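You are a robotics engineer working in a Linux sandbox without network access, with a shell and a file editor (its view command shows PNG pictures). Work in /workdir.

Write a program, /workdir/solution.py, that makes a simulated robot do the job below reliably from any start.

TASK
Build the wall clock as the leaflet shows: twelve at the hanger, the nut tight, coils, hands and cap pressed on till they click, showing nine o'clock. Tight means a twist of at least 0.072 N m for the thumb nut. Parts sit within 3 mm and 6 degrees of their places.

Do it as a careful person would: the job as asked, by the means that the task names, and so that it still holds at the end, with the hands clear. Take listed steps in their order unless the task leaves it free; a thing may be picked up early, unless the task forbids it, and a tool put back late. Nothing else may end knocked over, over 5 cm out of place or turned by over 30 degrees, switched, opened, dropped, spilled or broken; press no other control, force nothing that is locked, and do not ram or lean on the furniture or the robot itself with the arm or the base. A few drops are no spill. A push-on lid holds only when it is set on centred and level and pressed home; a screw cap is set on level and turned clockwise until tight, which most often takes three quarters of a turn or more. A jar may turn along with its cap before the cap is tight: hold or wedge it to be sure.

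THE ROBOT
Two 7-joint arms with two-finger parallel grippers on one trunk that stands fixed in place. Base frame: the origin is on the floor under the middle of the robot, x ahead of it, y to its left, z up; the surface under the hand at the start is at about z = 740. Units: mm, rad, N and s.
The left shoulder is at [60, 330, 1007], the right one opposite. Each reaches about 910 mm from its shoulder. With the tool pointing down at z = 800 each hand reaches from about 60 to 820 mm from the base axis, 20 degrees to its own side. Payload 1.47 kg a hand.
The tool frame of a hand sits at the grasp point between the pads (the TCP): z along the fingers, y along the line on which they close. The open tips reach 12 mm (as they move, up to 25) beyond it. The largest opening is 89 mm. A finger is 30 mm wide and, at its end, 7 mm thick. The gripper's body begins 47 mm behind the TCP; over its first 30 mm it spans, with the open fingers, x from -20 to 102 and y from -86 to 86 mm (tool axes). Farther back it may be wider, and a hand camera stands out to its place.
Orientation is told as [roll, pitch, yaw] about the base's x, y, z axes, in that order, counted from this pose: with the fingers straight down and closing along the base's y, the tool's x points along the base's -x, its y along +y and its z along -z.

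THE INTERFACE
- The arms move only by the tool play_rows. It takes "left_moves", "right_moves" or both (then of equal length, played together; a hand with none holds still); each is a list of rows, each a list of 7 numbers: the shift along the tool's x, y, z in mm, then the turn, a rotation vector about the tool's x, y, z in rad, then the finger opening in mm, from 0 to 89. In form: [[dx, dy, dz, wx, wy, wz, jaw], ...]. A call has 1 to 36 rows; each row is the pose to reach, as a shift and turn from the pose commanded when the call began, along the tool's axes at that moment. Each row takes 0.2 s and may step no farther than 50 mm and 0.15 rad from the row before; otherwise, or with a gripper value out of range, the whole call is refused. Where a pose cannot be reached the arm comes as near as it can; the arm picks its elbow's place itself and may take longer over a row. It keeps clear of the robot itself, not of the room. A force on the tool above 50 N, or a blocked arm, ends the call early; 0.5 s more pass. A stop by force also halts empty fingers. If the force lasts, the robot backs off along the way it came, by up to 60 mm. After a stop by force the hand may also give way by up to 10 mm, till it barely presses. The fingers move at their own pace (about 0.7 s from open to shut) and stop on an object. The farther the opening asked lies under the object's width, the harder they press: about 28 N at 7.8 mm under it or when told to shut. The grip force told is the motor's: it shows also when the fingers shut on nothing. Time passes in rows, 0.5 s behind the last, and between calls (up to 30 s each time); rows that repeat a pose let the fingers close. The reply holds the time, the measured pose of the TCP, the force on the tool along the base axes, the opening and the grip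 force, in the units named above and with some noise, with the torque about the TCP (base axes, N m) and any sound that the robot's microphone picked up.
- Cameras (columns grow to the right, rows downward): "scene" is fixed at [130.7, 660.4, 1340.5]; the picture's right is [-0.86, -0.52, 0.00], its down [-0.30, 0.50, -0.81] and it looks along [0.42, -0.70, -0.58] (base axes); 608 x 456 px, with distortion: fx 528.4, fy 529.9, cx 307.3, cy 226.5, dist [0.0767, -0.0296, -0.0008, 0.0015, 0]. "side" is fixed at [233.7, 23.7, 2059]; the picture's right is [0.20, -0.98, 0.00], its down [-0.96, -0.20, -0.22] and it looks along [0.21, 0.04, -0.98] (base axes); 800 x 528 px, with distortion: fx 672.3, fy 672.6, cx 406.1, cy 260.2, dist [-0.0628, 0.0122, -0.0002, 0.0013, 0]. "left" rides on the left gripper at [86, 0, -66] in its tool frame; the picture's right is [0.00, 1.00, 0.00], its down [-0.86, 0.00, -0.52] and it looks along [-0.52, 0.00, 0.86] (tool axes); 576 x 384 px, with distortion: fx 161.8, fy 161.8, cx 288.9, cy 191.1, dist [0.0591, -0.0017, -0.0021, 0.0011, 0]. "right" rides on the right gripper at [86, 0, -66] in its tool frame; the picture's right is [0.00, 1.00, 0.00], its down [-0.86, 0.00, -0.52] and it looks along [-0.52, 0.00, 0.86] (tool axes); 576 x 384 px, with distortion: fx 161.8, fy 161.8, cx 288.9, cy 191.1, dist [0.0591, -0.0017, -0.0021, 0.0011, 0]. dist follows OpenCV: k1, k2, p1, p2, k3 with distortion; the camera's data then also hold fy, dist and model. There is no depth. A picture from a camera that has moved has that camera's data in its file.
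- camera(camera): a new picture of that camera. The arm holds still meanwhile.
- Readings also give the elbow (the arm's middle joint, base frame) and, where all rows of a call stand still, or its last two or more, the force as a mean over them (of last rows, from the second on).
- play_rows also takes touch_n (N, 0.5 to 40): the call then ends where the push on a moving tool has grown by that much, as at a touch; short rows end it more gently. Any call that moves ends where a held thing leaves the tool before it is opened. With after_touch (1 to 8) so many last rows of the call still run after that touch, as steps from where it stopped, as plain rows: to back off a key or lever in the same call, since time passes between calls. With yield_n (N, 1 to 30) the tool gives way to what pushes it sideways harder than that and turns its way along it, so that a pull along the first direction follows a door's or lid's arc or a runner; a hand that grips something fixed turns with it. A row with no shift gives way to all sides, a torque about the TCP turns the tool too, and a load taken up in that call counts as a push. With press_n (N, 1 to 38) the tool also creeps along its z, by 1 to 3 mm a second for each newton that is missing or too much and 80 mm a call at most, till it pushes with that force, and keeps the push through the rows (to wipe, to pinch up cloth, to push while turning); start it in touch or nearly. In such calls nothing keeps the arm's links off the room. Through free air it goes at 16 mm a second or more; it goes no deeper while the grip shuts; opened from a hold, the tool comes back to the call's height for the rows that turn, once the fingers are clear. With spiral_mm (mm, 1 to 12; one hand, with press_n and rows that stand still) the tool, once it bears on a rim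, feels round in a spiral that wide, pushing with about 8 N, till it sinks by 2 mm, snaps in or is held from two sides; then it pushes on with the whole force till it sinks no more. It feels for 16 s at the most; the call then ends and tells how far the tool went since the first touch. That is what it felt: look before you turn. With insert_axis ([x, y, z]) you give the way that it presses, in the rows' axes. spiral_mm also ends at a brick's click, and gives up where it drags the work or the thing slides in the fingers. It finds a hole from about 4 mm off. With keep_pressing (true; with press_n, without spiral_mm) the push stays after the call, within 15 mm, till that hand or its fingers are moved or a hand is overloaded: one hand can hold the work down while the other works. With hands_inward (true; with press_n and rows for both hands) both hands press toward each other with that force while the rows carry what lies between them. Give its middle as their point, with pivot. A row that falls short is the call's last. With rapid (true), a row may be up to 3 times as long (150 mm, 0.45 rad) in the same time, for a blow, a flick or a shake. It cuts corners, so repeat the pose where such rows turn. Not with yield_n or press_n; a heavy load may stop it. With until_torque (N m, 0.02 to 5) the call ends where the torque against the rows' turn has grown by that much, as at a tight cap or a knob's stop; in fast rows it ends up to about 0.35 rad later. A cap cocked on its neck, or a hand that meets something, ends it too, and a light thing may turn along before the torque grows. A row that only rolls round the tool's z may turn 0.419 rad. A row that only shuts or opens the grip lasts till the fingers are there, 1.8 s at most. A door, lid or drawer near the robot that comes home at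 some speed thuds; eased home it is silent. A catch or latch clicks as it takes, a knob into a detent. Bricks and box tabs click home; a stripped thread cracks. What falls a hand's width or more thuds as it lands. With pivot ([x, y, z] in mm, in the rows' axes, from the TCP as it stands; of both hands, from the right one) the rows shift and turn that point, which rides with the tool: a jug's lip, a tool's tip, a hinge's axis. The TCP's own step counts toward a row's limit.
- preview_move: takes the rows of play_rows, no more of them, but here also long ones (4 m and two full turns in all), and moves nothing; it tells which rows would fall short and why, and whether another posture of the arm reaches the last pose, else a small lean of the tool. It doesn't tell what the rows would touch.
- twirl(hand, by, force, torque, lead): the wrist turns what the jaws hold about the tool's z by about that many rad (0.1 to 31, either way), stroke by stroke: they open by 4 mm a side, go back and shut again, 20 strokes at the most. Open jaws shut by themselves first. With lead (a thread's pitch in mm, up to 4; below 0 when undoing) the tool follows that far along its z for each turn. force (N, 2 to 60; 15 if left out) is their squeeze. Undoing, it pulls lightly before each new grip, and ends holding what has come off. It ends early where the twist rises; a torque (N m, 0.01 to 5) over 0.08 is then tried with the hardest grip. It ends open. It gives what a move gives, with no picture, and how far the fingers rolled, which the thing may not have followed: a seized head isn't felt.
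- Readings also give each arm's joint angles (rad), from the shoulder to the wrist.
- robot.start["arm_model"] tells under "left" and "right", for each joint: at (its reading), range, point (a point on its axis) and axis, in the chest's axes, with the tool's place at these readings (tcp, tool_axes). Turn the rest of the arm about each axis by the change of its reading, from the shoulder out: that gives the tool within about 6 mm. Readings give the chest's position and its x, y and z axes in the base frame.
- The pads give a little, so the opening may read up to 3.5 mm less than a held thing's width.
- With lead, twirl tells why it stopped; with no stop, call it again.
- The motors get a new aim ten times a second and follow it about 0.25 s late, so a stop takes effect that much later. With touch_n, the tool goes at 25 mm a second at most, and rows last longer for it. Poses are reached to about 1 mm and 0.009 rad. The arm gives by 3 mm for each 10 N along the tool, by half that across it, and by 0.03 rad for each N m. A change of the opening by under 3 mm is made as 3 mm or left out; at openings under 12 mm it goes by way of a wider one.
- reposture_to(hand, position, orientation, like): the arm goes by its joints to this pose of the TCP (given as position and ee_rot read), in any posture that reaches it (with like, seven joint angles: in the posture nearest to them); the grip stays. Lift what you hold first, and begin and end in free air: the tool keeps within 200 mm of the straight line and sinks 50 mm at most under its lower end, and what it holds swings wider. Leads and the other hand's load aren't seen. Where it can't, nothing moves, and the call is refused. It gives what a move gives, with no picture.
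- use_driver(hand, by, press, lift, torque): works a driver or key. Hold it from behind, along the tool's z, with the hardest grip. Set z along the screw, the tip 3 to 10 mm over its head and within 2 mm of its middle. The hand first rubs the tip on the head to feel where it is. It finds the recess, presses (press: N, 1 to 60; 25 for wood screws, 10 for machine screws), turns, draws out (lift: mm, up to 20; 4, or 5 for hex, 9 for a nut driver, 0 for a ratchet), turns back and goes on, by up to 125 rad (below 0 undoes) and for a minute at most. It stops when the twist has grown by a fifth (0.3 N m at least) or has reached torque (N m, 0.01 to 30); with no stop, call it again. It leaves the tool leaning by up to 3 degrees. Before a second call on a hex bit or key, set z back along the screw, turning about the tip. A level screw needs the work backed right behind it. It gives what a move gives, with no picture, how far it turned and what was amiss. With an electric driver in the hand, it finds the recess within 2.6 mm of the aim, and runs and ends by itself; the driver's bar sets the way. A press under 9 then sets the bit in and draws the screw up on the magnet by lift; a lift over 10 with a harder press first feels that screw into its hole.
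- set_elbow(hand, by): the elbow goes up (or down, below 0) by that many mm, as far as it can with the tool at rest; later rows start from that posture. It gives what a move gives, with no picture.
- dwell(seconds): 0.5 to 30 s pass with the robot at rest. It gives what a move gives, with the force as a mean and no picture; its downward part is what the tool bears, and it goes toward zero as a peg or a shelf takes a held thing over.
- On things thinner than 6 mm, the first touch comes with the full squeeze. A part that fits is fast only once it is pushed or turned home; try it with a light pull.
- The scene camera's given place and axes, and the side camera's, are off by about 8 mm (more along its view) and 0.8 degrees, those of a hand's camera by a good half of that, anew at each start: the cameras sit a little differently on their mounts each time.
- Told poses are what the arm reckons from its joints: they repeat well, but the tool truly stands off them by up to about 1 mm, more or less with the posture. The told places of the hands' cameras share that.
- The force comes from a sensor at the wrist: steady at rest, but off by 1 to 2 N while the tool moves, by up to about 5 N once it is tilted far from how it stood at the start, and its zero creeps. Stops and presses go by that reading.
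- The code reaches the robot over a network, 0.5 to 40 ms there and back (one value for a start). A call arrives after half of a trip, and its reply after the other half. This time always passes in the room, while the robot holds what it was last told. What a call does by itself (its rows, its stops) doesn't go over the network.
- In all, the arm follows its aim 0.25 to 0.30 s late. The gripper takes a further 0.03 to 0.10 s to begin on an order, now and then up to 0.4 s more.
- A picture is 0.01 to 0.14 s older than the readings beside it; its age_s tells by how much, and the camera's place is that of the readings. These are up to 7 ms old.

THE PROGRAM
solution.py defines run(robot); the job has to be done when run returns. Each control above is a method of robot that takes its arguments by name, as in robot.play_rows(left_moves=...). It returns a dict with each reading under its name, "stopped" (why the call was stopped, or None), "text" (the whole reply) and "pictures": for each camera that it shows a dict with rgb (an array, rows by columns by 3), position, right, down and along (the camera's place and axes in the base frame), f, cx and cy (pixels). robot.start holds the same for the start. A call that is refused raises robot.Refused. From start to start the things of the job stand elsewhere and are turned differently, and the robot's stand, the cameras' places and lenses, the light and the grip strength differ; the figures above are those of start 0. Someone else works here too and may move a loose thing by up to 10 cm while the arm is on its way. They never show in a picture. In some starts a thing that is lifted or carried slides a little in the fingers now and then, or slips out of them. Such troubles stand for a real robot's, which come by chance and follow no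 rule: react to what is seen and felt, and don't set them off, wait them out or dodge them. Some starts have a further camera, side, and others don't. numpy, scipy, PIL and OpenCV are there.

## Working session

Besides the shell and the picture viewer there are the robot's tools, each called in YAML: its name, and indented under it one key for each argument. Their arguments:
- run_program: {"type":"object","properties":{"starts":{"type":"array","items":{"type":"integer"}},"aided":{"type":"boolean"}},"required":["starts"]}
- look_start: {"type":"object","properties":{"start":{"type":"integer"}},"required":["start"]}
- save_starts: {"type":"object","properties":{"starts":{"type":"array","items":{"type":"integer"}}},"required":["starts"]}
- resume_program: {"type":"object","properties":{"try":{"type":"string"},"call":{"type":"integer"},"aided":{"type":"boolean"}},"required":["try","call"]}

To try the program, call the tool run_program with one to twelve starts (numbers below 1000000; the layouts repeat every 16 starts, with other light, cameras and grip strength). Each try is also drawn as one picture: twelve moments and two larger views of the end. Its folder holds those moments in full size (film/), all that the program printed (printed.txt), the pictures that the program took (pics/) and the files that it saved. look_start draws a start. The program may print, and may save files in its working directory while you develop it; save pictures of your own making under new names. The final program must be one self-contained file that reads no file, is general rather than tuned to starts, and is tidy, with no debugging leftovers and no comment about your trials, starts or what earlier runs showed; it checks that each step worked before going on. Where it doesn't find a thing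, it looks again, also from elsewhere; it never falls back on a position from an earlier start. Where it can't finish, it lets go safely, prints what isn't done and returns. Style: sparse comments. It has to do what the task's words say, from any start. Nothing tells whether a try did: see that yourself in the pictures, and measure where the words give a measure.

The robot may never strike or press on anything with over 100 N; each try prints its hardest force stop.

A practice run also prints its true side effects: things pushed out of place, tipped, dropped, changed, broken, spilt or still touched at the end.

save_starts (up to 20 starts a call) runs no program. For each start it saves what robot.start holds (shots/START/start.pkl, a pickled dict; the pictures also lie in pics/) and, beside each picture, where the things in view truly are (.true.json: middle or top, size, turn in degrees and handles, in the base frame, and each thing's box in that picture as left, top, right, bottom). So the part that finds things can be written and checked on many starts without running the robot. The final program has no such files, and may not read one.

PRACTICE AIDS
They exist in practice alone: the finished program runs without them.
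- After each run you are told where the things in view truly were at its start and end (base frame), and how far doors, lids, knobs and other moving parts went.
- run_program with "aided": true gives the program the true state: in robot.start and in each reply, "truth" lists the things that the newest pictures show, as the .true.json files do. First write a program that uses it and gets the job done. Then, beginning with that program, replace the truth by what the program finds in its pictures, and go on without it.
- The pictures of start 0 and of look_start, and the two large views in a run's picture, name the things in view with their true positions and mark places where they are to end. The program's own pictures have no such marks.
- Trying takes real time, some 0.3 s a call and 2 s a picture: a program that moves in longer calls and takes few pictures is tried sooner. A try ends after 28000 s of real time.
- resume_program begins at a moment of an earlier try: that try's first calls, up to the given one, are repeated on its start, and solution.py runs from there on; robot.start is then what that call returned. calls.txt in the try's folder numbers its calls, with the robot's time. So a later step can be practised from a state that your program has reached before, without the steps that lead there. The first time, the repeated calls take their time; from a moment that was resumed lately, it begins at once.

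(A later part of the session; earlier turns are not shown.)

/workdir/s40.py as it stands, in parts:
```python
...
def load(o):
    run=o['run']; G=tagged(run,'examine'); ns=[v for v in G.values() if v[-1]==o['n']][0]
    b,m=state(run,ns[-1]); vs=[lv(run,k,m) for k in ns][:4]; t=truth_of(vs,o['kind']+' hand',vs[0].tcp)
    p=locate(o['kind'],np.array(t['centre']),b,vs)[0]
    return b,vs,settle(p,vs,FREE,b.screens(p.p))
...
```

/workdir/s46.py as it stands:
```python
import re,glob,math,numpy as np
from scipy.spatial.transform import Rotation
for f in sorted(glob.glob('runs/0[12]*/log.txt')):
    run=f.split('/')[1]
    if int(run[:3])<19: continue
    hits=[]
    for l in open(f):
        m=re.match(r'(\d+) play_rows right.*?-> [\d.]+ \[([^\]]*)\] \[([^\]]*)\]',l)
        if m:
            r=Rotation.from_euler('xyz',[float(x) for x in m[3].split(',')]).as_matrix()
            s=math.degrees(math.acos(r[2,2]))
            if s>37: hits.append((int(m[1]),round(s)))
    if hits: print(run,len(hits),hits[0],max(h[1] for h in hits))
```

```bash
cd /workdir && sed -i 's/math.acos(r\[2,2\])/math.acos(min(1,r[2,2]))/' s46.py && python3 s46.py; python3 - <<'E'
import pickle,glob
import numpy as np
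for d in ['023_start10','024_start14','020_start3','020_start6','026_start19','028_start3']:
    fs=sorted(glob.glob('/workdir/runs/'+d+'/c*.pkl'));wall=None
    for f in fs[:3]:
        r=pickle.load(open(f,'rb'))
        for t in r.get('truth') or []:
            if t['name']=='clock case': wall=t['centre'][1]-650
    for f in fs:
        r=pickle.load(open(f,'rb'))
        if r['right_elbow'][1]-wall<100: print(d,f[-8:-4],r['tag'],round(r['right_elbow'][1]-wall),r['right_position'],r['right_ee_rot'],r['right_joint angles'])
E
```

```text
020_start4 4 (526, 70) 70
026_start19 4 (328, 70) 70
027_start8 10 (62, 47) 70
028_start20 5 (63, 45) 45
028_start3 15 (91, 52) 70
028_start8 7 (62, 48) 70
029_start20 5 (247, 54) 54
029_start3 12 (62, 70) 70
029_start8 7 (62, 48) 70
023_start10 c385 ('examine', 'minute', 382) 44 [300.1, -330.3, 1000.4] [-0.001, 0.0, -3.14] [0.595, -0.956, -0.419, 2.609, -0.34, 1.45, 0.384]
023_start10 c387 ('examine', 'minute', 382) 44 [300.1, -330.3, 1000.4] [-0.001, 0.0, -3.14] [0.595, -0.956, -0.419, 2.609, -0.34, 1.45, 0.384]
023_start10 c389 ('examine', 'minute', 382) 44 [300.1, -330.3, 1000.4] [-0.001, 0.0, -3.14] [0.595, -0.955, -0.419, 2.609, -0.34, 1.45, 0.384]
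023_start10 c391 ('examine', 'minute', 382) 44 [300.1, -330.3, 1000.4] [-0.001, 0.0, -3.14] [0.595, -0.955, -0.419, 2.609, -0.34, 1.45, 0.384]
023_start10 c395 ('seize', 'minute', 391) 44 [300.1, -330.3, 1000.4] [-0.001, 0.0, -3.14] [0.595, -0.955, -0.419, 2.609, -0.34, 1.45, 0.384]
023_start10 c400 ('hover', 'minute', 398) 44 [300.1, -330.3, 1000.4] [-0.001, 0.0, -3.14] [0.595, -0.955, -0.419, 2.609, -0.34, 1.45, 0.384]
023_start10 c409 ('sight_post', '', 407) 44 [300.1, -330.3, 1000.4] [-0.001, 0.0, -3.14] [0.595, -0.955, -0.419, 2.609, -0.34, 1.45, 0.382]
023_start10 c413 ('sight_post', '', 407) 44 [300.1, -330.3, 1000.4] [-0.001, 0.0, -3.14] [0.593, -0.955, -0.419, 2.609, -0.34, 1.45, 0.382]
023_start10 c415 ('sight_post', '', 407) 44 [300.1, -330.3, 1000.4] [-0.001, 0.0, -3.14] [0.593, -0.955, -0.419, 2.609, -0.34, 1.45, 0.382]
023_start10 c417 ('sight_post', '', 415) 44 [300.1, -330.3, 1000.4] [-0.001, 0.0, -3.14] [0.593, -0.955, -0.419, 2.609, -0.34, 1.45, 0.382]
023_start10 c419 ('sight_post', '', 415) 44 [300.1, -330.3, 1000.4] [-0.001, 0.0, -3.14] [0.593, -0.955, -0.419, 2.609, -0.34, 1.45, 0.382]
023_start10 c421 ('sight_post', '', 415) 44 [300.1, -330.3, 1000.4] [-0.001, 0.0, -3.14] [0.593, -0.955, -0.419, 2.609, -0.339, 1.45, 0.382]
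023_start10 c423 ('examine', 'cap', 421) 44 [300.1, -330.3, 1000.4] [-0.001, 0.0, -3.14] [0.593, -0.955, -0.419, 2.609, -0.339, 1.45, 0.382]
023_start10 c425 ('examine', 'cap', 421) 44 [300.1, -330.3, 1000.4] [-0.001, 0.0, -3.14] [0.593, -0.955, -0.419, 2.609, -0.339, 1.45, 0.382]
023_start10 c427 ('examine', 'cap', 421) 44 [300.1, -330.3, 1000.4] [-0.001, 0.0, -3.14] [0.593, -0.955, -0.417, 2.609, -0.339, 1.45, 0.382]
023_start10 c429 ('examine', 'cap', 421) 44 [300.1, -330.3, 1000.4] [-0.001, 0.0, -3.14] [0.593, -0.955, -0.417, 2.609, -0.339, 1.45, 0.382]
023_start10 c433 ('examine', 'cap', 421) 44 [300.1, -330.3, 1000.4] [-0.001, 0.0, -3.14] [0.593, -0.955, -0.417, 2.609, -0.339, 1.45, 0.382]
023_start10 c435 ('examine', 'cap', 421) 44 [300.1, -330.3, 1000.4] [-0.001, 0.0, -3.14] [0.592, -0.955, -0.417, 2.609, -0.339, 1.45, 0.382]
023_start10 c437 ('examine', 'cap', 421) 44 [300.1, -330.3, 1000.4] [-0.001, 0.0, -3.14] [0.592, -0.955, -0.417, 2.609, -0.339, 1.45, 0.382]
023_start10 c446 ('seize', 'cap', 444) 44 [300.1, -330.3, 1000.4] [-0.001, 0.0, -3.14] [0.592, -0.955, -0.417, 2.609, -0.339, 1.45, 0.38]
023_start10 c451 ('hover', 'cap', 449) 45 [300.2, -330.2, 1000.4] [-0.001, 0.0, -3.14] [0.592, -0.955, -0.417, 2.609, -0.339, 1.45, 0.38]
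023_start10 c460 ('sight_post', '', 458) 45 [300.1, -330.3, 1000.4] [-0.001, 0.0, -3.14] [0.592, -0.955, -0.417, 2.609, -0.339, 1.45, 0.38]
023_start10 c462 ('sight_post', '', 458) 45 [300.1, -330.3, 1000.4] [-0.001, 0.0, -3.14] [0.592, -0.955, -0.417, 2.609, -0.339, 1.45, 0.38]
023_start10 c464 ('sight_post', '', 458) 45 [300.1, -330.3, 1000.4] [-0.001, 0.0, -3.14] [0.592, -0.955, -0.417, 2.609, -0.339, 1.45, 0.38]
024_start14 c082 ('overview', '', 79) 62 [300.4, -330.3, 999.9] [0.002, 0.003, -3.14] [0.515, -0.932, -0.365, 2.616, -0.297, 1.428, 0.332]
024_start14 c084 ('overview', '', 79) 62 [300.4, -330.3, 999.9] [0.002, 0.003, -3.14] [0.515, -0.932, -0.365, 2.616, -0.297, 1.428, 0.33]
024_start14 c086 ('overview', '', 79) 62 [300.3, -330.4, 999.9] [0.002, 0.003, -3.14] [0.515, -0.934, -0.365, 2.616, -0.297, 1.428, 0.33]
024_start14 c088 ('overview', '', 79) 62 [300.4, -330.3, 999.9] [0.002, 0.003, -3.14] [0.515, -0.932, -0.365, 2.616, -0.297, 1.428, 0.33]
024_start14 c090 ('overview', '', 79) 62 [300.4, -330.3, 999.9] [0.002, 0.003, -3.14] [0.515, -0.932, -0.365, 2.616, -0.297, 1.428, 0.33]
024_start14 c094 ('sight_case', '', 90) 62 [300.4, -330.3, 999.9] [0.002, 0.003, -3.14] [0.515, -0.932, -0.365, 2.616, -0.297, 1.428, 0.33]
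024_start14 c096 ('sight_case', '', 90) 62 [300.4, -330.3, 999.9] [0.002, 0.003, -3.14] [0.513, -0.932, -0.365, 2.616, -0.297, 1.428, 0.33]
024_start14 c098 ('sight_case', '', 90) 62 [300.4, -330.3, 999.9] [0.002, 0.003, -3.14] [0.513, -0.932, -0.365, 2.616, -0.297, 1.428, 0.33]
024_start14 c102 ('sight_case', '', 90) 63 [300.4, -330.3, 999.9] [0.002, 0.003, -3.14] [0.513, -0.932, -0.365, 2.616, -0.297, 1.428, 0.33]
024_start14 c104 ('examine', 'movement', 102) 63 [300.4, -330.3, 999.9] [0.002, 0.003, -3.14] [0.513, -0.932, -0.365, 2.616, -0.297, 1.428, 0.33]
024_start14 c106 ('examine', 'movement', 102) 63 [300.4, -330.3, 999.9] [0.002, 0.003, -3.14] [0.513, -0.932, -0.365, 2.616, -0.295, 1.428, 0.33]
024_start14 c108 ('examine', 'movement', 102) 63 [300.4, -330.3, 999.9] [0.002, 0.003, -3.14] [0.513, -0.932, -0.365, 2.616, -0.295, 1.428, 0.33]
024_start14 c110 ('examine', 'movement', 102) 63 [300.4, -330.3, 999.9] [0.002, 0.003, -3.14] [0.513, -0.932, -0.365, 2.616, -0.295, 1.428, 0.33]
024_start14 c114 ('examine', 'movement', 102) 63 [300.4, -330.3, 999.9] [0.002, 0.003, -3.14] [0.513, -0.932, -0.365, 2.616, -0.295, 1.428, 0.33]
024_start14 c116 ('examine', 'movement', 102) 63 [300.4, -330.3, 999.9] [0.002, 0.003, -3.14] [0.513, -0.932, -0.365, 2.616, -0.295, 1.428, 0.33]
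024_start14 c118 ('examine', 'movement', 102) 63 [300.4, -330.3, 999.9] [0.002, 0.003, -3.14] [0.513, -0.932, -0.363, 2.616, -0.295, 1.428, 0.33]
024_start14 c122 ('overview', '', 118) 63 [300.4, -330.3, 999.9] [0.002, 0.003, -3.14] [0.513, -0.932, -0.363, 2.616, -0.295, 1.428, 0.33]
024_start14 c124 ('overview', '', 118) 63 [300.5, -330.2, 999.9] [0.002, 0.003, -3.14] [0.513, -0.932, -0.363, 2.616, -0.295, 1.426, 0.33]
024_start14 c126 ('overview', '', 118) 63 [300.4, -330.3, 999.9] [0.002, 0.003, -3.14] [0.511, -0.932, -0.363, 2.616, -0.295, 1.428, 0.33]
024_start14 c128 ('overview', '', 118) 63 [300.4, -330.3, 999.9] [0.002, 0.003, -3.14] [0.511, -0.932, -0.363, 2.616, -0.295, 1.426, 0.328]
024_start14 c130 ('overview', '', 118) 63 [300.5, -330.1, 999.9] [0.002, 0.003, -3.138] [0.511, -0.932, -0.363, 2.616, -0.295, 1.426, 0.33]
024_start14 c134 ('examine', 'movement', 130) 63 [300.4, -330.3, 999.9] [0.002, 0.003, -3.14] [0.511, -0.932, -0.363, 2.616, -0.295, 1.426, 0.328]
024_start14 c136 ('examine', 'movement', 130) 63 [300.4, -330.3, 999.9] [0.002, 0.003, -3.14] [0.511, -0.932, -0.363, 2.616, -0.295, 1.426, 0.328]
024_start14 c140 ('examine', 'movement', 130) 63 [300.4, -330.3, 999.9] [0.002, 0.003, -3.14] [0.511, -0.932, -0.363, 2.616, -0.295, 1.426, 0.328]
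024_start14 c142 ('examine', 'movement', 130) 63 [300.4, -330.3, 999.9] [0.002, 0.003, -3.14] [0.511, -0.932, -0.363, 2.616, -0.295, 1.426, 0.328]
024_start14 c146 ('examine', 'movement', 130) 63 [300.4, -330.3, 999.9] [0.002, 0.003, -3.14] [0.511, -0.932, -0.363, 2.616, -0.295, 1.426, 0.328]
024_start14 c148 ('examine', 'movement', 130) 63 [300.4, -330.3, 999.9] [0.002, 0.003, -3.14] [0.511, -0.932, -0.363, 2.616, -0.295, 1.426, 0.328]
024_start14 c150 ('examine', 'movement', 130) 63 [300.4, -330.3, 999.9] [0.002, 0.003, -3.14] [0.511, -0.932, -0.363, 2.616, -0.295, 1.426, 0.328]
024_start14 c154 ('overview', '', 150) 63 [300.4, -330.3, 999.9] [0.002, 0.003, -3.14] [0.511, -0.932, -0.363, 2.616, -0.295, 1.426, 0.328]
024_start14 c156 ('overview', '', 150) 63 [300.4, -330.3, 999.9] [0.002, 0.003, -3.14] [0.51, -0.932, -0.363, 2.616, -0.295, 1.426, 0.328]
024_start14 c158 ('overview', '', 150) 63 [300.4, -330.3, 999.9] [0.002, 0.003, -3.14] [0.51, -0.932, -0.363, 2.618, -0.295, 1.426, 0.328]
024_start14 c160 ('overview', '', 150) 63 [300.4, -330.3, 999.9] [0.002, 0.003, -3.14] [0.51, -0.932, -0.363, 2.616, -0.295, 1.426, 0.328]
024_start14 c162 ('overview', '', 150) 63 [300.4, -330.3, 999.9] [0.002, 0.003, -3.14] [0.51, -0.932, -0.363, 2.616, -0.293, 1.426, 0.328]
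024_start14 c166 ('examine', 'movement', 162) 63 [300.4, -330.3, 999.9] [0.002, 0.003, -3.14] [0.51, -0.93, -0.363, 2.616, -0.293, 1.426, 0.328]
024_start14 c168 ('examine', 'movement', 162) 63 [300.4, -330.3, 999.9] [0.002, 0.003, -3.14] [0.51, -0.93, -0.361, 2.616, -0.293, 1.426, 0.328]
024_start14 c172 ('examine', 'movement', 162) 63 [300.4, -330.3, 999.9] [0.002, 0.003, -3.14] [0.51, -0.93, -0.361, 2.616, -0.293, 1.426, 0.328]
024_start14 c174 ('examine', 'movement', 162) 63 [300.5, -330.3, 999.9] [0.002, 0.003, -3.14] [0.51, -0.93, -0.361, 2.616, -0.293, 1.426, 0.328]
024_start14 c178 ('examine', 'movement', 162) 63 [300.4, -330.3, 999.9] [0.002, 0.003, -3.14] [0.51, -0.93, -0.361, 2.616, -0.293, 1.426, 0.328]
024_start14 c180 ('examine', 'movement', 162) 63 [300.4, -330.3, 999.9] [0.002, 0.003, -3.14] [0.51, -0.93, -0.361, 2.618, -0.293, 1.426, 0.328]
024_start14 c182 ('examine', 'movement', 162) 64 [300.4, -330.3, 999.9] [0.002, 0.003, -3.14] [0.51, -0.93, -0.361, 2.618, -0.293, 1.426, 0.326]
024_start14 c186 ('overview', '', 182) 64 [300.4, -330.3, 999.9] [0.002, 0.003, -3.14] [0.51, -0.93, -0.361, 2.618, -0.293, 1.426, 0.326]
024_start14 c188 ('overview', '', 182) 64 [300.5, -330.2, 999.9] [0.002, 0.003, -3.14] [0.51, -0.93, -0.361, 2.616, -0.293, 1.426, 0.326]
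024_start14 c190 ('overview', '', 182) 64 [300.5, -330.3, 999.9] [0.002, 0.003, -3.14] [0.51, -0.93, -0.361, 2.616, -0.293, 1.426, 0.326]
024_start14 c192 ('overview', '', 182) 64 [300.4, -330.4, 999.9] [0.002, 0.003, -3.14] [0.508, -0.93, -0.361, 2.618, -0.293, 1.426, 0.326]
024_start14 c194 ('overview', '', 182) 64 [300.5, -330.3, 999.9] [0.002, 0.003, -3.14] [0.508, -0.93, -0.361, 2.616, -0.293, 1.426, 0.326]
024_start14 c198 ('examine', 'movement', 194) 64 [300.5, -330.2, 999.9] [0.002, 0.003, -3.14] [0.508, -0.93, -0.361, 2.616, -0.293, 1.426, 0.326]
024_start14 c200 ('examine', 'movement', 194) 64 [300.4, -330.3, 999.9] [0.002, 0.003, -3.14] [0.508, -0.93, -0.361, 2.618, -0.293, 1.426, 0.326]
024_start14 c204 ('examine', 'movement', 194) 64 [300.4, -330.3, 999.9] [0.002, 0.003, -3.14] [0.508, -0.93, -0.361, 2.618, -0.293, 1.426, 0.326]
024_start14 c206 ('examine', 'movement', 194) 64 [300.4, -330.3, 999.9] [0.002, 0.003, -3.14] [0.508, -0.93, -0.361, 2.618, -0.293, 1.426, 0.326]
024_start14 c210 ('examine', 'movement', 194) 64 [300.4, -330.3, 999.9] [0.002, 0.003, -3.14] [0.508, -0.93, -0.361, 2.618, -0.293, 1.426, 0.326]
024_start14 c212 ('examine', 'movement', 194) 64 [300.4, -330.3, 999.9] [0.002, 0.003, -3.14] [0.508, -0.93, -0.361, 2.618, -0.293, 1.426, 0.326]
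024_start14 c214 ('examine', 'movement', 194) 64 [300.4, -330.3, 999.9] [0.002, 0.003, -3.14] [0.508, -0.93, -0.361, 2.618, -0.293, 1.426, 0.326]
020_start3 c418 ('examine', 'nut', 415) 67 [300.2, -329.6, 1000.1] [0.005, 0.0, -3.142] [0.501, -0.922, -0.351, 2.615, -0.286, 1.426, 0.325]
020_start3 c420 ('examine', 'nut', 415) 67 [300.2, -329.6, 1000.1] [0.005, 0.0, -3.142] [0.499, -0.922, -0.351, 2.615, -0.286, 1.426, 0.325]
020_start3 c424 ('examine', 'nut', 415) 67 [299.9, -329.5, 1000.2] [0.005, 0.0, -3.142] [0.499, -0.922, -0.351, 2.615, -0.284, 1.428, 0.325]
020_start3 c426 ('examine', 'nut', 415) 67 [299.9, -329.5, 1000.2] [0.005, 0.0, -3.142] [0.499, -0.922, -0.351, 2.615, -0.284, 1.428, 0.325]
020_start3 c428 ('seize', 'nut', 426) 67 [299.9, -329.6, 1000.2] [0.005, 0.0, -3.142] [0.499, -0.922, -0.351, 2.615, -0.284, 1.428, 0.325]
020_start3 c433 ('hover', 'nut', 431) 67 [299.9, -329.5, 1000.2] [0.005, 0.0, -3.142] [0.499, -0.922, -0.351, 2.615, -0.284, 1.428, 0.323]
020_start3 c445 ('sight_post', '', 443) 67 [299.9, -329.5, 1000.2] [0.005, 0.0, -3.142] [0.497, -0.922, -0.349, 2.615, -0.283, 1.426, 0.323]
020_start3 c447 ('sight_post', '', 443) 67 [299.9, -329.5, 1000.2] [0.005, 0.0, -3.142] [0.497, -0.922, -0.349, 2.615, -0.283, 1.426, 0.323]
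020_start3 c449 ('sight_post', '', 443) 67 [299.9, -329.5, 1000.2] [0.005, 0.0, -3.142] [0.496, -0.922, -0.349, 2.615, -0.283, 1.426, 0.323]
020_start3 c451 ('sight_post', '', 449) 67 [299.9, -329.5, 1000.2] [0.005, 0.0, -3.142] [0.496, -0.922, -0.349, 2.615, -0.283, 1.426, 0.323]
020_start3 c453 ('sight_post', '', 449) 67 [299.9, -329.6, 1000.2] [0.005, 0.0, -3.142] [0.496, -0.922, -0.349, 2.615, -0.283, 1.426, 0.321]
020_start3 c455 ('sight_post', '', 449) 67 [299.9, -329.5, 1000.2] [0.005, 0.0, -3.142] [0.496, -0.922, -0.349, 2.615, -0.283, 1.426, 0.321]
020_start3 c457 ('examine', 'hour', 455) 67 [299.9, -329.5, 1000.2] [0.005, 0.0, -3.142] [0.496, -0.922, -0.349, 2.615, -0.283, 1.426, 0.321]
020_start3 c459 ('examine', 'hour', 455) 67 [299.9, -329.5, 1000.2] [0.005, 0.0, -3.142] [0.496, -0.922, -0.347, 2.615, -0.283, 1.426, 0.321]
020_start3 c461 ('examine', 'hour', 455) 68 [299.9, -329.5, 1000.2] [0.005, 0.0, -3.142] [0.496, -0.922, -0.347, 2.615, -0.283, 1.426, 0.321]
020_start3 c463 ('examine', 'hour', 455) 68 [299.9, -329.5, 1000.2] [0.005, 0.0, -3.142] [0.496, -0.922, -0.347, 2.615, -0.283, 1.426, 0.321]
020_start6 c081 ('examine', 'movement', 78) 72 [299.7, -329.5, 999.3] [0.003, 0.002, 3.14] [0.471, -0.92, -0.335, 2.62, -0.271, 1.417, 0.307]
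020_start6 c085 ('examine', 'movement', 78) 73 [299.7, -329.5, 999.3] [0.003, 0.0, 3.14] [0.471, -0.92, -0.335, 2.62, -0.271, 1.417, 0.307]
020_start6 c087 ('examine', 'movement', 78) 73 [299.7, -329.5, 999.3] [0.003, 0.0, 3.14] [0.471, -0.92, -0.335, 2.62, -0.271, 1.417, 0.307]
020_start6 c091 ('examine', 'movement', 78) 73 [299.7, -329.5, 999.3] [0.003, 0.0, 3.14] [0.471, -0.918, -0.333, 2.62, -0.271, 1.417, 0.307]
020_start6 c093 ('seize', 'movement', 91) 73 [299.7, -329.5, 999.3] [0.003, 0.0, 3.14] [0.471, -0.92, -0.333, 2.62, -0.271, 1.417, 0.307]
020_start6 c099 ('hover', 'movement', 96) 73 [299.7, -329.5, 999.3] [0.003, 0.0, 3.14] [0.471, -0.918, -0.333, 2.621, -0.269, 1.417, 0.305]
020_start6 c107 ('sight_case', '', 103) 73 [299.7, -329.5, 999.3] [0.003, 0.0, 3.14] [0.471, -0.918, -0.333, 2.62, -0.269, 1.417, 0.305]
020_start6 c109 ('sight_case', '', 103) 73 [299.7, -329.5, 999.3] [0.003, 0.0, 3.14] [0.469, -0.918, -0.333, 2.62, -0.269, 1.417, 0.305]
020_start6 c111 ('sight_case', '', 103) 73 [299.7, -329.5, 999.3] [0.003, 0.0, 3.14] [0.469, -0.918, -0.333, 2.62, -0.269, 1.417, 0.305]
020_start6 c113 ('sight_case', '', 103) 73 [299.7, -329.5, 999.3] [0.003, 0.0, 3.14] [0.469, -0.918, -0.333, 2.621, -0.269, 1.417, 0.305]
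020_start6 c117 ('sight_face', '', 113) 73 [299.7, -329.6, 999.3] [0.003, 0.0, 3.14] [0.469, -0.918, -0.333, 2.621, -0.269, 1.417, 0.305]
020_start6 c119 ('sight_face', '', 113) 73 [299.7, -329.5, 999.3] [0.002, 0.0, 3.14] [0.469, -0.918, -0.333, 2.621, -0.269, 1.417, 0.305]
020_start6 c121 ('sight_face', '', 113) 73 [299.7, -329.5, 999.3] [0.003, 0.0, 3.14] [0.469, -0.918, -0.333, 2.621, -0.269, 1.417, 0.305]
< truncated lines 115-153 >
... ('sight_post', '', 245) 75 [299.6, -329.5, 999.3] [0.003, 0.002, 3.14] [0.463, -0.916, -0.328, 2.621, -0.265, 1.415, 0.3]
020_start6 c249 ('sight_post', '', 245) 75 [299.8, -329.5, 999.3] [0.003, 0.0, 3.14] [0.463, -0.916, -0.328, 2.621, -0.265, 1.415, 0.3]
020_start6 c251 ('sight_post', '', 245) 75 [299.8, -329.5, 999.3] [0.003, 0.0, 3.14] [0.463, -0.916, -0.328, 2.621, -0.265, 1.415, 0.3]
020_start6 c253 ('examine', 'coil', 251) 75 [299.8, -329.5, 999.3] [0.003, 0.0, 3.14] [0.461, -0.916, -0.328, 2.621, -0.264, 1.415, 0.3]
020_start6 c255 ('examine', 'coil', 251) 75 [299.6, -329.5, 999.3] [0.003, 0.002, 3.14] [0.461, -0.916, -0.328, 2.621, -0.264, 1.415, 0.3]
020_start6 c257 ('examine', 'coil', 251) 75 [299.7, -329.5, 999.3] [0.003, 0.0, 3.14] [0.461, -0.916, -0.328, 2.621, -0.264, 1.415, 0.3]
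020_start6 c259 ('examine', 'coil', 251) 75 [299.7, -329.5, 999.3] [0.003, 0.0, 3.14] [0.461, -0.916, -0.328, 2.621, -0.264, 1.415, 0.3]
020_start6 c263 ('seize', 'coil', 259) 75 [299.8, -329.5, 999.3] [0.003, 0.0, 3.14] [0.461, -0.916, -0.326, 2.621, -0.264, 1.415, 0.3]
020_start6 c268 ('hover', 'coil', 266) 75 [299.7, -329.5, 999.3] [0.003, 0.0, 3.14] [0.461, -0.916, -0.326, 2.621, -0.264, 1.415, 0.3]
020_start6 c277 ('sight_post', '', 275) 75 [299.7, -329.5, 999.3] [0.003, 0.0, 3.14] [0.461, -0.916, -0.326, 2.621, -0.264, 1.415, 0.3]
020_start6 c279 ('sight_post', '', 275) 75 [299.8, -329.5, 999.3] [0.003, 0.0, 3.14] [0.461, -0.916, -0.326, 2.621, -0.264, 1.415, 0.3]
020_start6 c283 ('sight_post', '', 275) 75 [299.7, -329.5, 999.3] [0.003, 0.0, 3.14] [0.461, -0.916, -0.326, 2.621, -0.264, 1.415, 0.298]
020_start6 c285 ('sight_post', '', 283) 75 [299.7, -329.4, 999.3] [0.002, 0.0, 3.14] [0.461, -0.916, -0.326, 2.621, -0.264, 1.415, 0.298]
020_start6 c287 ('sight_post', '', 283) 75 [299.8, -329.5, 999.3] [0.003, 0.0, 3.14] [0.459, -0.916, -0.326, 2.621, -0.264, 1.415, 0.298]
020_start6 c289 ('sight_post', '', 283) 75 [299.7, -329.4, 999.3] [0.003, 0.002, 3.14] [0.459, -0.916, -0.326, 2.621, -0.264, 1.415, 0.298]
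020_start6 c291 ('examine', 'coil', 289) 75 [299.7, -329.5, 999.3] [0.003, 0.002, 3.14] [0.459, -0.916, -0.326, 2.621, -0.264, 1.415, 0.298]
020_start6 c295 ('examine', 'coil', 289) 75 [299.7, -329.5, 999.3] [0.003, 0.002, 3.14] [0.459, -0.916, -0.326, 2.621, -0.264, 1.415, 0.298]
020_start6 c297 ('examine', 'coil', 289) 75 [299.7, -329.5, 999.3] [0.003, 0.002, 3.14] [0.459, -0.916, -0.326, 2.621, -0.264, 1.415, 0.298]
020_start6 c301 ('examine', 'coil', 289) 75 [299.7, -329.5, 999.3] [0.003, 0.002, 3.14] [0.459, -0.916, -0.326, 2.621, -0.264, 1.415, 0.298]
020_start6 c303 ('seize', 'coil', 301) 75 [299.7, -329.5, 999.3] [0.003, 0.0, 3.14] [0.459, -0.916, -0.326, 2.621, -0.264, 1.415, 0.298]
020_start6 c308 ('hover', 'coil', 306) 76 [299.7, -329.5, 999.3] [0.003, 0.0, 3.14] [0.459, -0.916, -0.326, 2.621, -0.262, 1.415, 0.298]
020_start6 c319 ('sight_post', '', 317) 76 [299.8, -329.5, 999.3] [0.003, 0.0, 3.14] [0.459, -0.916, -0.325, 2.621, -0.262, 1.415, 0.298]
020_start6 c321 ('sight_post', '', 317) 76 [299.7, -329.5, 999.3] [0.003, 0.0, 3.14] [0.457, -0.916, -0.325, 2.621, -0.262, 1.415, 0.298]
020_start6 c323 ('sight_post', '', 317) 76 [299.7, -329.5, 999.3] [0.003, 0.0, 3.14] [0.457, -0.916, -0.325, 2.621, -0.262, 1.415, 0.298]
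020_start6 c325 ('sight_post', '', 323) 76 [299.8, -329.4, 999.3] [0.003, 0.002, 3.142] [0.457, -0.915, -0.325, 2.621, -0.262, 1.415, 0.298]
020_start6 c327 ('sight_post', '', 323) 76 [299.7, -329.5, 999.3] [0.003, 0.0, 3.14] [0.457, -0.915, -0.325, 2.621, -0.262, 1.415, 0.297]
020_start6 c329 ('sight_post', '', 323) 76 [299.7, -329.5, 999.3] [0.003, 0.0, 3.14] [0.457, -0.915, -0.325, 2.621, -0.262, 1.415, 0.297]
020_start6 c331 ('examine', 'nut', 329) 76 [299.7, -329.5, 999.3] [0.003, 0.0, 3.14] [0.457, -0.915, -0.325, 2.621, -0.262, 1.415, 0.297]
020_start6 c333 ('examine', 'nut', 329) 76 [299.7, -329.5, 999.3] [0.003, 0.002, 3.14] [0.457, -0.915, -0.325, 2.621, -0.262, 1.415, 0.297]
020_start6 c335 ('examine', 'nut', 329) 76 [299.7, -329.5, 999.3] [0.003, 0.002, 3.14] [0.457, -0.915, -0.325, 2.621, -0.262, 1.415, 0.297]
020_start6 c337 ('examine', 'nut', 329) 76 [299.7, -329.5, 999.3] [0.003, 0.002, 3.14] [0.457, -0.915, -0.325, 2.621, -0.262, 1.415, 0.297]
020_start6 c339 ('seize', 'nut', 337) 76 [299.7, -329.5, 999.3] [0.003, 0.0, 3.14] [0.457, -0.915, -0.325, 2.621, -0.262, 1.415, 0.297]
020_start6 c344 ('hover', 'nut', 342) 76 [299.8, -329.4, 999.3] [0.003, 0.0, 3.142] [0.457, -0.915, -0.325, 2.621, -0.262, 1.415, 0.297]
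020_start6 c356 ('sight_post', '', 354) 77 [299.7, -329.5, 999.3] [0.003, 0.0, 3.14] [0.454, -0.915, -0.323, 2.621, -0.26, 1.414, 0.295]
020_start6 c358 ('sight_post', '', 354) 77 [299.7, -329.6, 999.3] [0.003, 0.0, 3.14] [0.454, -0.915, -0.323, 2.621, -0.26, 1.414, 0.295]
020_start6 c360 ('sight_post', '', 354) 77 [299.7, -329.5, 999.3] [0.003, 0.0, 3.14] [0.454, -0.915, -0.323, 2.621, -0.26, 1.414, 0.295]
020_start6 c362 ('sight_post', '', 360) 77 [299.7, -329.5, 999.3] [0.003, 0.0, 3.14] [0.454, -0.915, -0.323, 2.621, -0.26, 1.414, 0.295]
020_start6 c364 ('sight_post', '', 360) 77 [299.7, -329.5, 999.3] [0.003, 0.0, 3.14] [0.454, -0.915, -0.323, 2.621, -0.26, 1.414, 0.295]
020_start6 c366 ('sight_post', '', 360) 77 [299.7, -329.5, 999.3] [0.003, 0.0, 3.14] [0.454, -0.915, -0.323, 2.621, -0.26, 1.414, 0.295]
020_start6 c368 ('examine', 'hour', 366) 77 [299.8, -329.5, 999.3] [0.003, 0.002, 3.14] [0.454, -0.915, -0.321, 2.621, -0.26, 1.414, 0.295]
020_start6 c370 ('examine', 'hour', 366) 77 [299.7, -329.5, 999.3] [0.003, 0.002, 3.14] [0.452, -0.915, -0.321, 2.621, -0.26, 1.414, 0.295]
020_start6 c372 ('examine', 'hour', 366) 77 [299.7, -329.5, 999.3] [0.003, 0.002, 3.14] [0.452, -0.915, -0.321, 2.621, -0.26, 1.414, 0.295]
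020_start6 c374 ('examine', 'hour', 366) 77 [299.8, -329.5, 999.3] [0.003, 0.0, 3.14] [0.452, -0.915, -0.321, 2.621, -0.26, 1.414, 0.295]
020_start6 c376 ('seize', 'hour', 374) 77 [299.7, -329.5, 999.3] [0.003, 0.0, 3.14] [0.452, -0.915, -0.321, 2.621, -0.258, 1.414, 0.295]
020_start6 c381 ('hover', 'hour', 379) 77 [299.8, -329.5, 999.3] [0.003, 0.0, 3.14] [0.452, -0.915, -0.321, 2.621, -0.258, 1.414, 0.293]
020_start6 c390 ('sight_post', '', 388) 77 [299.7, -329.5, 999.3] [0.003, 0.0, 3.14] [0.452, -0.915, -0.321, 2.621, -0.258, 1.414, 0.293]
020_start6 c392 ('sight_post', '', 388) 77 [299.7, -329.5, 999.3] [0.003, 0.0, 3.14] [0.452, -0.915, -0.321, 2.621, -0.258, 1.414, 0.293]
020_start6 c394 ('sight_post', '', 388) 77 [299.7, -329.5, 999.3] [0.003, 0.0, 3.14] [0.452, -0.915, -0.321, 2.621, -0.258, 1.414, 0.293]
020_start6 c396 ('sight_post', '', 394) 77 [299.7, -329.5, 999.3] [0.003, 0.0, 3.14] [0.452, -0.915, -0.321, 2.621, -0.258, 1.414, 0.293]
020_start6 c398 ('sight_post', '', 394) 77 [299.8, -329.5, 999.3] [0.003, 0.0, 3.14] [0.452, -0.915, -0.321, 2.621, -0.258, 1.414, 0.293]
020_start6 c400 ('sight_post', '', 394) 77 [299.7, -329.5, 999.3] [0.003, 0.0, 3.14] [0.452, -0.915, -0.321, 2.621, -0.258, 1.414, 0.293]
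026_start19 c396 ('examine', 'nut', 393) 84 [299.9, -329.5, 1000.3] [0.002, 0.002, 3.136] [0.421, -0.908, -0.298, 2.62, -0.239, 1.41, 0.276]
026_start19 c398 ('examine', 'nut', 393) 85 [299.9, -329.6, 1000.3] [0.002, 0.002, 3.136] [0.419, -0.908, -0.298, 2.62, -0.239, 1.41, 0.276]
026_start19 c402 ('examine', 'nut', 393) 85 [299.9, -329.5, 1000.3] [0.002, 0.002, 3.136] [0.419, -0.908, -0.298, 2.62, -0.239, 1.41, 0.276]
026_start19 c404 ('examine', 'nut', 393) 85 [299.9, -329.6, 1000.3] [0.002, 0.002, 3.136] [0.419, -0.908, -0.298, 2.62, -0.239, 1.41, 0.276]
026_start19 c406 ('seize', 'nut', 404) 85 [299.8, -329.6, 1000.3] [0.002, 0.002, 3.136] [0.419, -0.908, -0.298, 2.62, -0.239, 1.41, 0.276]
026_start19 c417 ('sight_post', '', 415) 85 [299.9, -329.5, 1000.3] [0.002, 0.002, 3.136] [0.419, -0.906, -0.297, 2.62, -0.237, 1.41, 0.276]
026_start19 c419 ('sight_post', '', 415) 85 [299.9, -329.5, 1000.3] [0.002, 0.002, 3.136] [0.419, -0.906, -0.297, 2.62, -0.237, 1.41, 0.274]
026_start19 c421 ('sight_post', '', 415) 85 [299.8, -329.5, 1000.3] [0.002, 0.002, 3.136] [0.419, -0.908, -0.297, 2.62, -0.237, 1.41, 0.274]
026_start19 c423 ('seize', 'nut', 421) 85 [299.9, -329.5, 1000.3] [0.002, 0.002, 3.136] [0.419, -0.906, -0.297, 2.62, -0.237, 1.41, 0.274]
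026_start19 c439 ('sight_post', '', 437) 85 [299.8, -329.6, 1000.3] [0.002, 0.002, 3.136] [0.415, -0.906, -0.295, 2.62, -0.237, 1.408, 0.272]
026_start19 c441 ('sight_post', '', 437) 85 [299.8, -329.6, 1000.3] [0.002, 0.002, 3.136] [0.415, -0.906, -0.295, 2.62, -0.236, 1.408, 0.272]
026_start19 c443 ('sight_post', '', 437) 85 [299.8, -329.5, 1000.3] [0.002, 0.002, 3.136] [0.415, -0.906, -0.295, 2.62, -0.236, 1.408, 0.272]
026_start19 c445 ('sight_post', '', 443) 85 [299.8, -329.5, 1000.3] [0.002, 0.002, 3.136] [0.415, -0.906, -0.295, 2.62, -0.236, 1.408, 0.272]
026_start19 c447 ('sight_post', '', 443) 86 [299.8, -329.5, 1000.3] [0.002, 0.002, 3.136] [0.415, -0.906, -0.295, 2.62, -0.236, 1.408, 0.272]
026_start19 c449 ('sight_post', '', 443) 86 [299.9, -329.5, 1000.3] [0.002, 0.002, 3.136] [0.415, -0.906, -0.295, 2.62, -0.236, 1.408, 0.272]
026_start19 c451 ('examine', 'hour', 449) 86 [299.8, -329.6, 1000.3] [0.002, 0.002, 3.136] [0.415, -0.906, -0.295, 2.62, -0.236, 1.408, 0.272]
026_start19 c453 ('examine', 'hour', 449) 86 [299.9, -329.5, 1000.3] [0.002, 0.002, 3.136] [0.415, -0.906, -0.295, 2.62, -0.236, 1.408, 0.272]
026_start19 c455 ('examine', 'hour', 449) 86 [299.9, -329.5, 1000.3] [0.002, 0.002, 3.136] [0.415, -0.906, -0.295, 2.62, -0.236, 1.408, 0.272]
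026_start19 c457 ('examine', 'hour', 449) 86 [299.8, -329.6, 1000.3] [0.002, 0.002, 3.136] [0.414, -0.906, -0.295, 2.62, -0.236, 1.408, 0.272]
028_start3 c233 ('examine', 'hour', 230) 50 [299.5, -329.7, 1000.0] [-0.004, -0.006, 3.14] [0.571, -0.942, -0.405, 2.609, -0.321, 1.447, 0.368]
028_start3 c235 ('examine', 'hour', 230) 50 [299.5, -329.7, 1000.0] [-0.004, -0.006, 3.14] [0.571, -0.942, -0.405, 2.609, -0.321, 1.447, 0.368]
028_start3 c237 ('examine', 'hour', 230) 50 [299.5, -329.7, 1000.0] [-0.004, -0.006, 3.14] [0.571, -0.942, -0.405, 2.609, -0.321, 1.447, 0.368]
028_start3 c239 ('examine', 'hour', 230) 50 [299.5, -329.8, 1000.0] [-0.004, -0.006, 3.14] [0.571, -0.942, -0.405, 2.609, -0.321, 1.447, 0.368]
028_start3 c243 ('seize', 'hour', 239) 50 [299.5, -329.8, 1000.0] [-0.004, -0.005, 3.14] [0.571, -0.942, -0.405, 2.609, -0.321, 1.447, 0.368]
028_start3 c251 ('examine', 'hour', 249) 50 [299.5, -329.8, 1000.0] [-0.004, -0.005, 3.14] [0.571, -0.942, -0.405, 2.609, -0.321, 1.447, 0.368]
028_start3 c253 ('examine', 'hour', 249) 50 [299.5, -329.8, 1000.0] [-0.004, -0.005, 3.14] [0.571, -0.942, -0.405, 2.609, -0.321, 1.447, 0.368]
028_start3 c255 ('examine', 'hour', 249) 50 [299.5, -329.7, 1000.0] [-0.004, -0.005, 3.14] [0.569, -0.942, -0.405, 2.609, -0.321, 1.447, 0.368]
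028_start3 c257 ('examine', 'hour', 249) 50 [299.5, -329.8, 1000.0] [-0.004, -0.005, 3.14] [0.569, -0.942, -0.405, 2.609, -0.321, 1.447, 0.368]
028_start3 c260 ('seize', 'hour', 257) 50 [299.5, -329.7, 1000.0] [-0.004, -0.005, 3.14] [0.569, -0.942, -0.405, 2.609, -0.321, 1.447, 0.368]
028_start3 c269 ('examine', 'hour', 267) 50 [299.5, -329.8, 1000.0] [-0.004, -0.005, 3.14] [0.569, -0.942, -0.403, 2.609, -0.319, 1.445, 0.367]
028_start3 c271 ('examine', 'hour', 267) 50 [299.5, -329.7, 1000.0] [-0.004, -0.005, 3.14] [0.569, -0.942, -0.403, 2.609, -0.319, 1.445, 0.367]
028_start3 c273 ('examine', 'hour', 267) 50 [299.5, -329.7, 1000.0] [-0.004, -0.005, 3.14] [0.569, -0.942, -0.403, 2.609, -0.319, 1.445, 0.367]
028_start3 c275 ('examine', 'hour', 267) 50 [299.5, -329.7, 1000.0] [-0.004, -0.005, 3.14] [0.569, -0.942, -0.403, 2.609, -0.319, 1.445, 0.367]
028_start3 c277 ('examine', 'minute', 275) 50 [299.5, -329.8, 1000.0] [-0.004, -0.005, 3.14] [0.569, -0.942, -0.403, 2.609, -0.319, 1.445, 0.367]
028_start3 c279 ('examine', 'minute', 275) 50 [299.5, -329.7, 1000.0] [-0.004, -0.005, 3.14] [0.569, -0.942, -0.403, 2.609, -0.319, 1.445, 0.367]
028_start3 c281 ('examine', 'minute', 275) 50 [299.5, -329.8, 1000.0] [-0.004, -0.005, 3.14] [0.567, -0.942, -0.403, 2.609, -0.319, 1.445, 0.367]
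028_start3 c283 ('examine', 'minute', 275) 50 [299.5, -329.8, 1000.0] [-0.004, -0.005, 3.14] [0.567, -0.942, -0.403, 2.609, -0.319, 1.445, 0.367]
028_start3 c285 ('seize', 'minute', 283) 51 [299.5, -329.7, 1000.0] [-0.004, -0.005, 3.14] [0.567, -0.942, -0.403, 2.609, -0.319, 1.445, 0.367]
028_start3 c293 ('examine', 'minute', 291) 51 [299.5, -329.8, 1000.0] [-0.004, -0.005, 3.14] [0.567, -0.942, -0.403, 2.609, -0.319, 1.445, 0.367]
028_start3 c295 ('examine', 'minute', 291) 51 [299.5, -329.8, 1000.0] [-0.004, -0.005, 3.14] [0.567, -0.942, -0.403, 2.609, -0.319, 1.445, 0.367]
028_start3 c297 ('examine', 'minute', 291) 51 [299.5, -329.7, 1000.0] [-0.004, -0.005, 3.14] [0.567, -0.942, -0.403, 2.609, -0.319, 1.445, 0.367]
028_start3 c299 ('examine', 'minute', 291) 51 [299.5, -329.8, 1000.0] [-0.004, -0.005, 3.14] [0.567, -0.942, -0.403, 2.609, -0.319, 1.445, 0.367]
028_start3 c301 ('examine', 'minute', 299) 51 [299.5, -329.8, 1000.0] [-0.004, -0.005, 3.14] [0.567, -0.942, -0.403, 2.609, -0.319, 1.445, 0.365]
028_start3 c303 ('examine', 'minute', 299) 51 [299.5, -329.8, 1000.0] [-0.004, -0.005, 3.14] [0.565, -0.942, -0.401, 2.609, -0.319, 1.445, 0.365]
028_start3 c305 ('examine', 'minute', 299) 51 [299.5, -329.8, 1000.0] [-0.004, -0.005, 3.14] [0.565, -0.942, -0.401, 2.609, -0.319, 1.445, 0.365]
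028_start3 c307 ('examine', 'minute', 299) 51 [299.5, -329.8, 1000.0] [-0.004, -0.005, 3.14] [0.565, -0.942, -0.401, 2.609, -0.319, 1.445, 0.365]
028_start3 c309 ('seize', 'minute', 307) 51 [299.5, -329.7, 1000.0] [-0.004, -0.005, 3.14] [0.565, -0.941, -0.401, 2.609, -0.318, 1.445, 0.365]
028_start3 c319 ('examine', 'minute', 317) 51 [299.5, -329.8, 1000.0] [-0.004, -0.005, 3.14] [0.565, -0.941, -0.401, 2.609, -0.318, 1.445, 0.365]
028_start3 c321 ('examine', 'minute', 317) 51 [299.5, -329.7, 1000.0] [-0.004, -0.005, 3.14] [0.565, -0.941, -0.401, 2.609, -0.318, 1.445, 0.365]
028_start3 c323 ('examine', 'minute', 317) 51 [299.5, -329.8, 1000.0] [-0.004, -0.005, 3.14] [0.565, -0.941, -0.401, 2.609, -0.318, 1.445, 0.365]
028_start3 c325 ('examine', 'minute', 317) 51 [299.5, -329.8, 1000.0] [-0.004, -0.005, 3.14] [0.565, -0.941, -0.401, 2.609, -0.318, 1.445, 0.365]
028_start3 c327 ('survey', '', 325) 51 [299.6, -329.8, 1000.0] [-0.004, -0.005, 3.14] [0.565, -0.941, -0.401, 2.609, -0.318, 1.445, 0.365]
028_start3 c329 ('survey', '', 325) 51 [299.5, -329.8, 1000.0] [-0.004, -0.005, 3.14] [0.565, -0.941, -0.401, 2.609, -0.318, 1.445, 0.365]
028_start3 c331 ('survey', '', 325) 51 [299.5, -329.8, 1000.0] [-0.004, -0.005, 3.14] [0.564, -0.941, -0.401, 2.609, -0.318, 1.445, 0.365]
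028_start3 c333 ('survey', '', 325) 51 [299.5, -329.8, 1000.0] [-0.004, -0.005, 3.14] [0.564, -0.941, -0.401, 2.609, -0.318, 1.445, 0.365]
```

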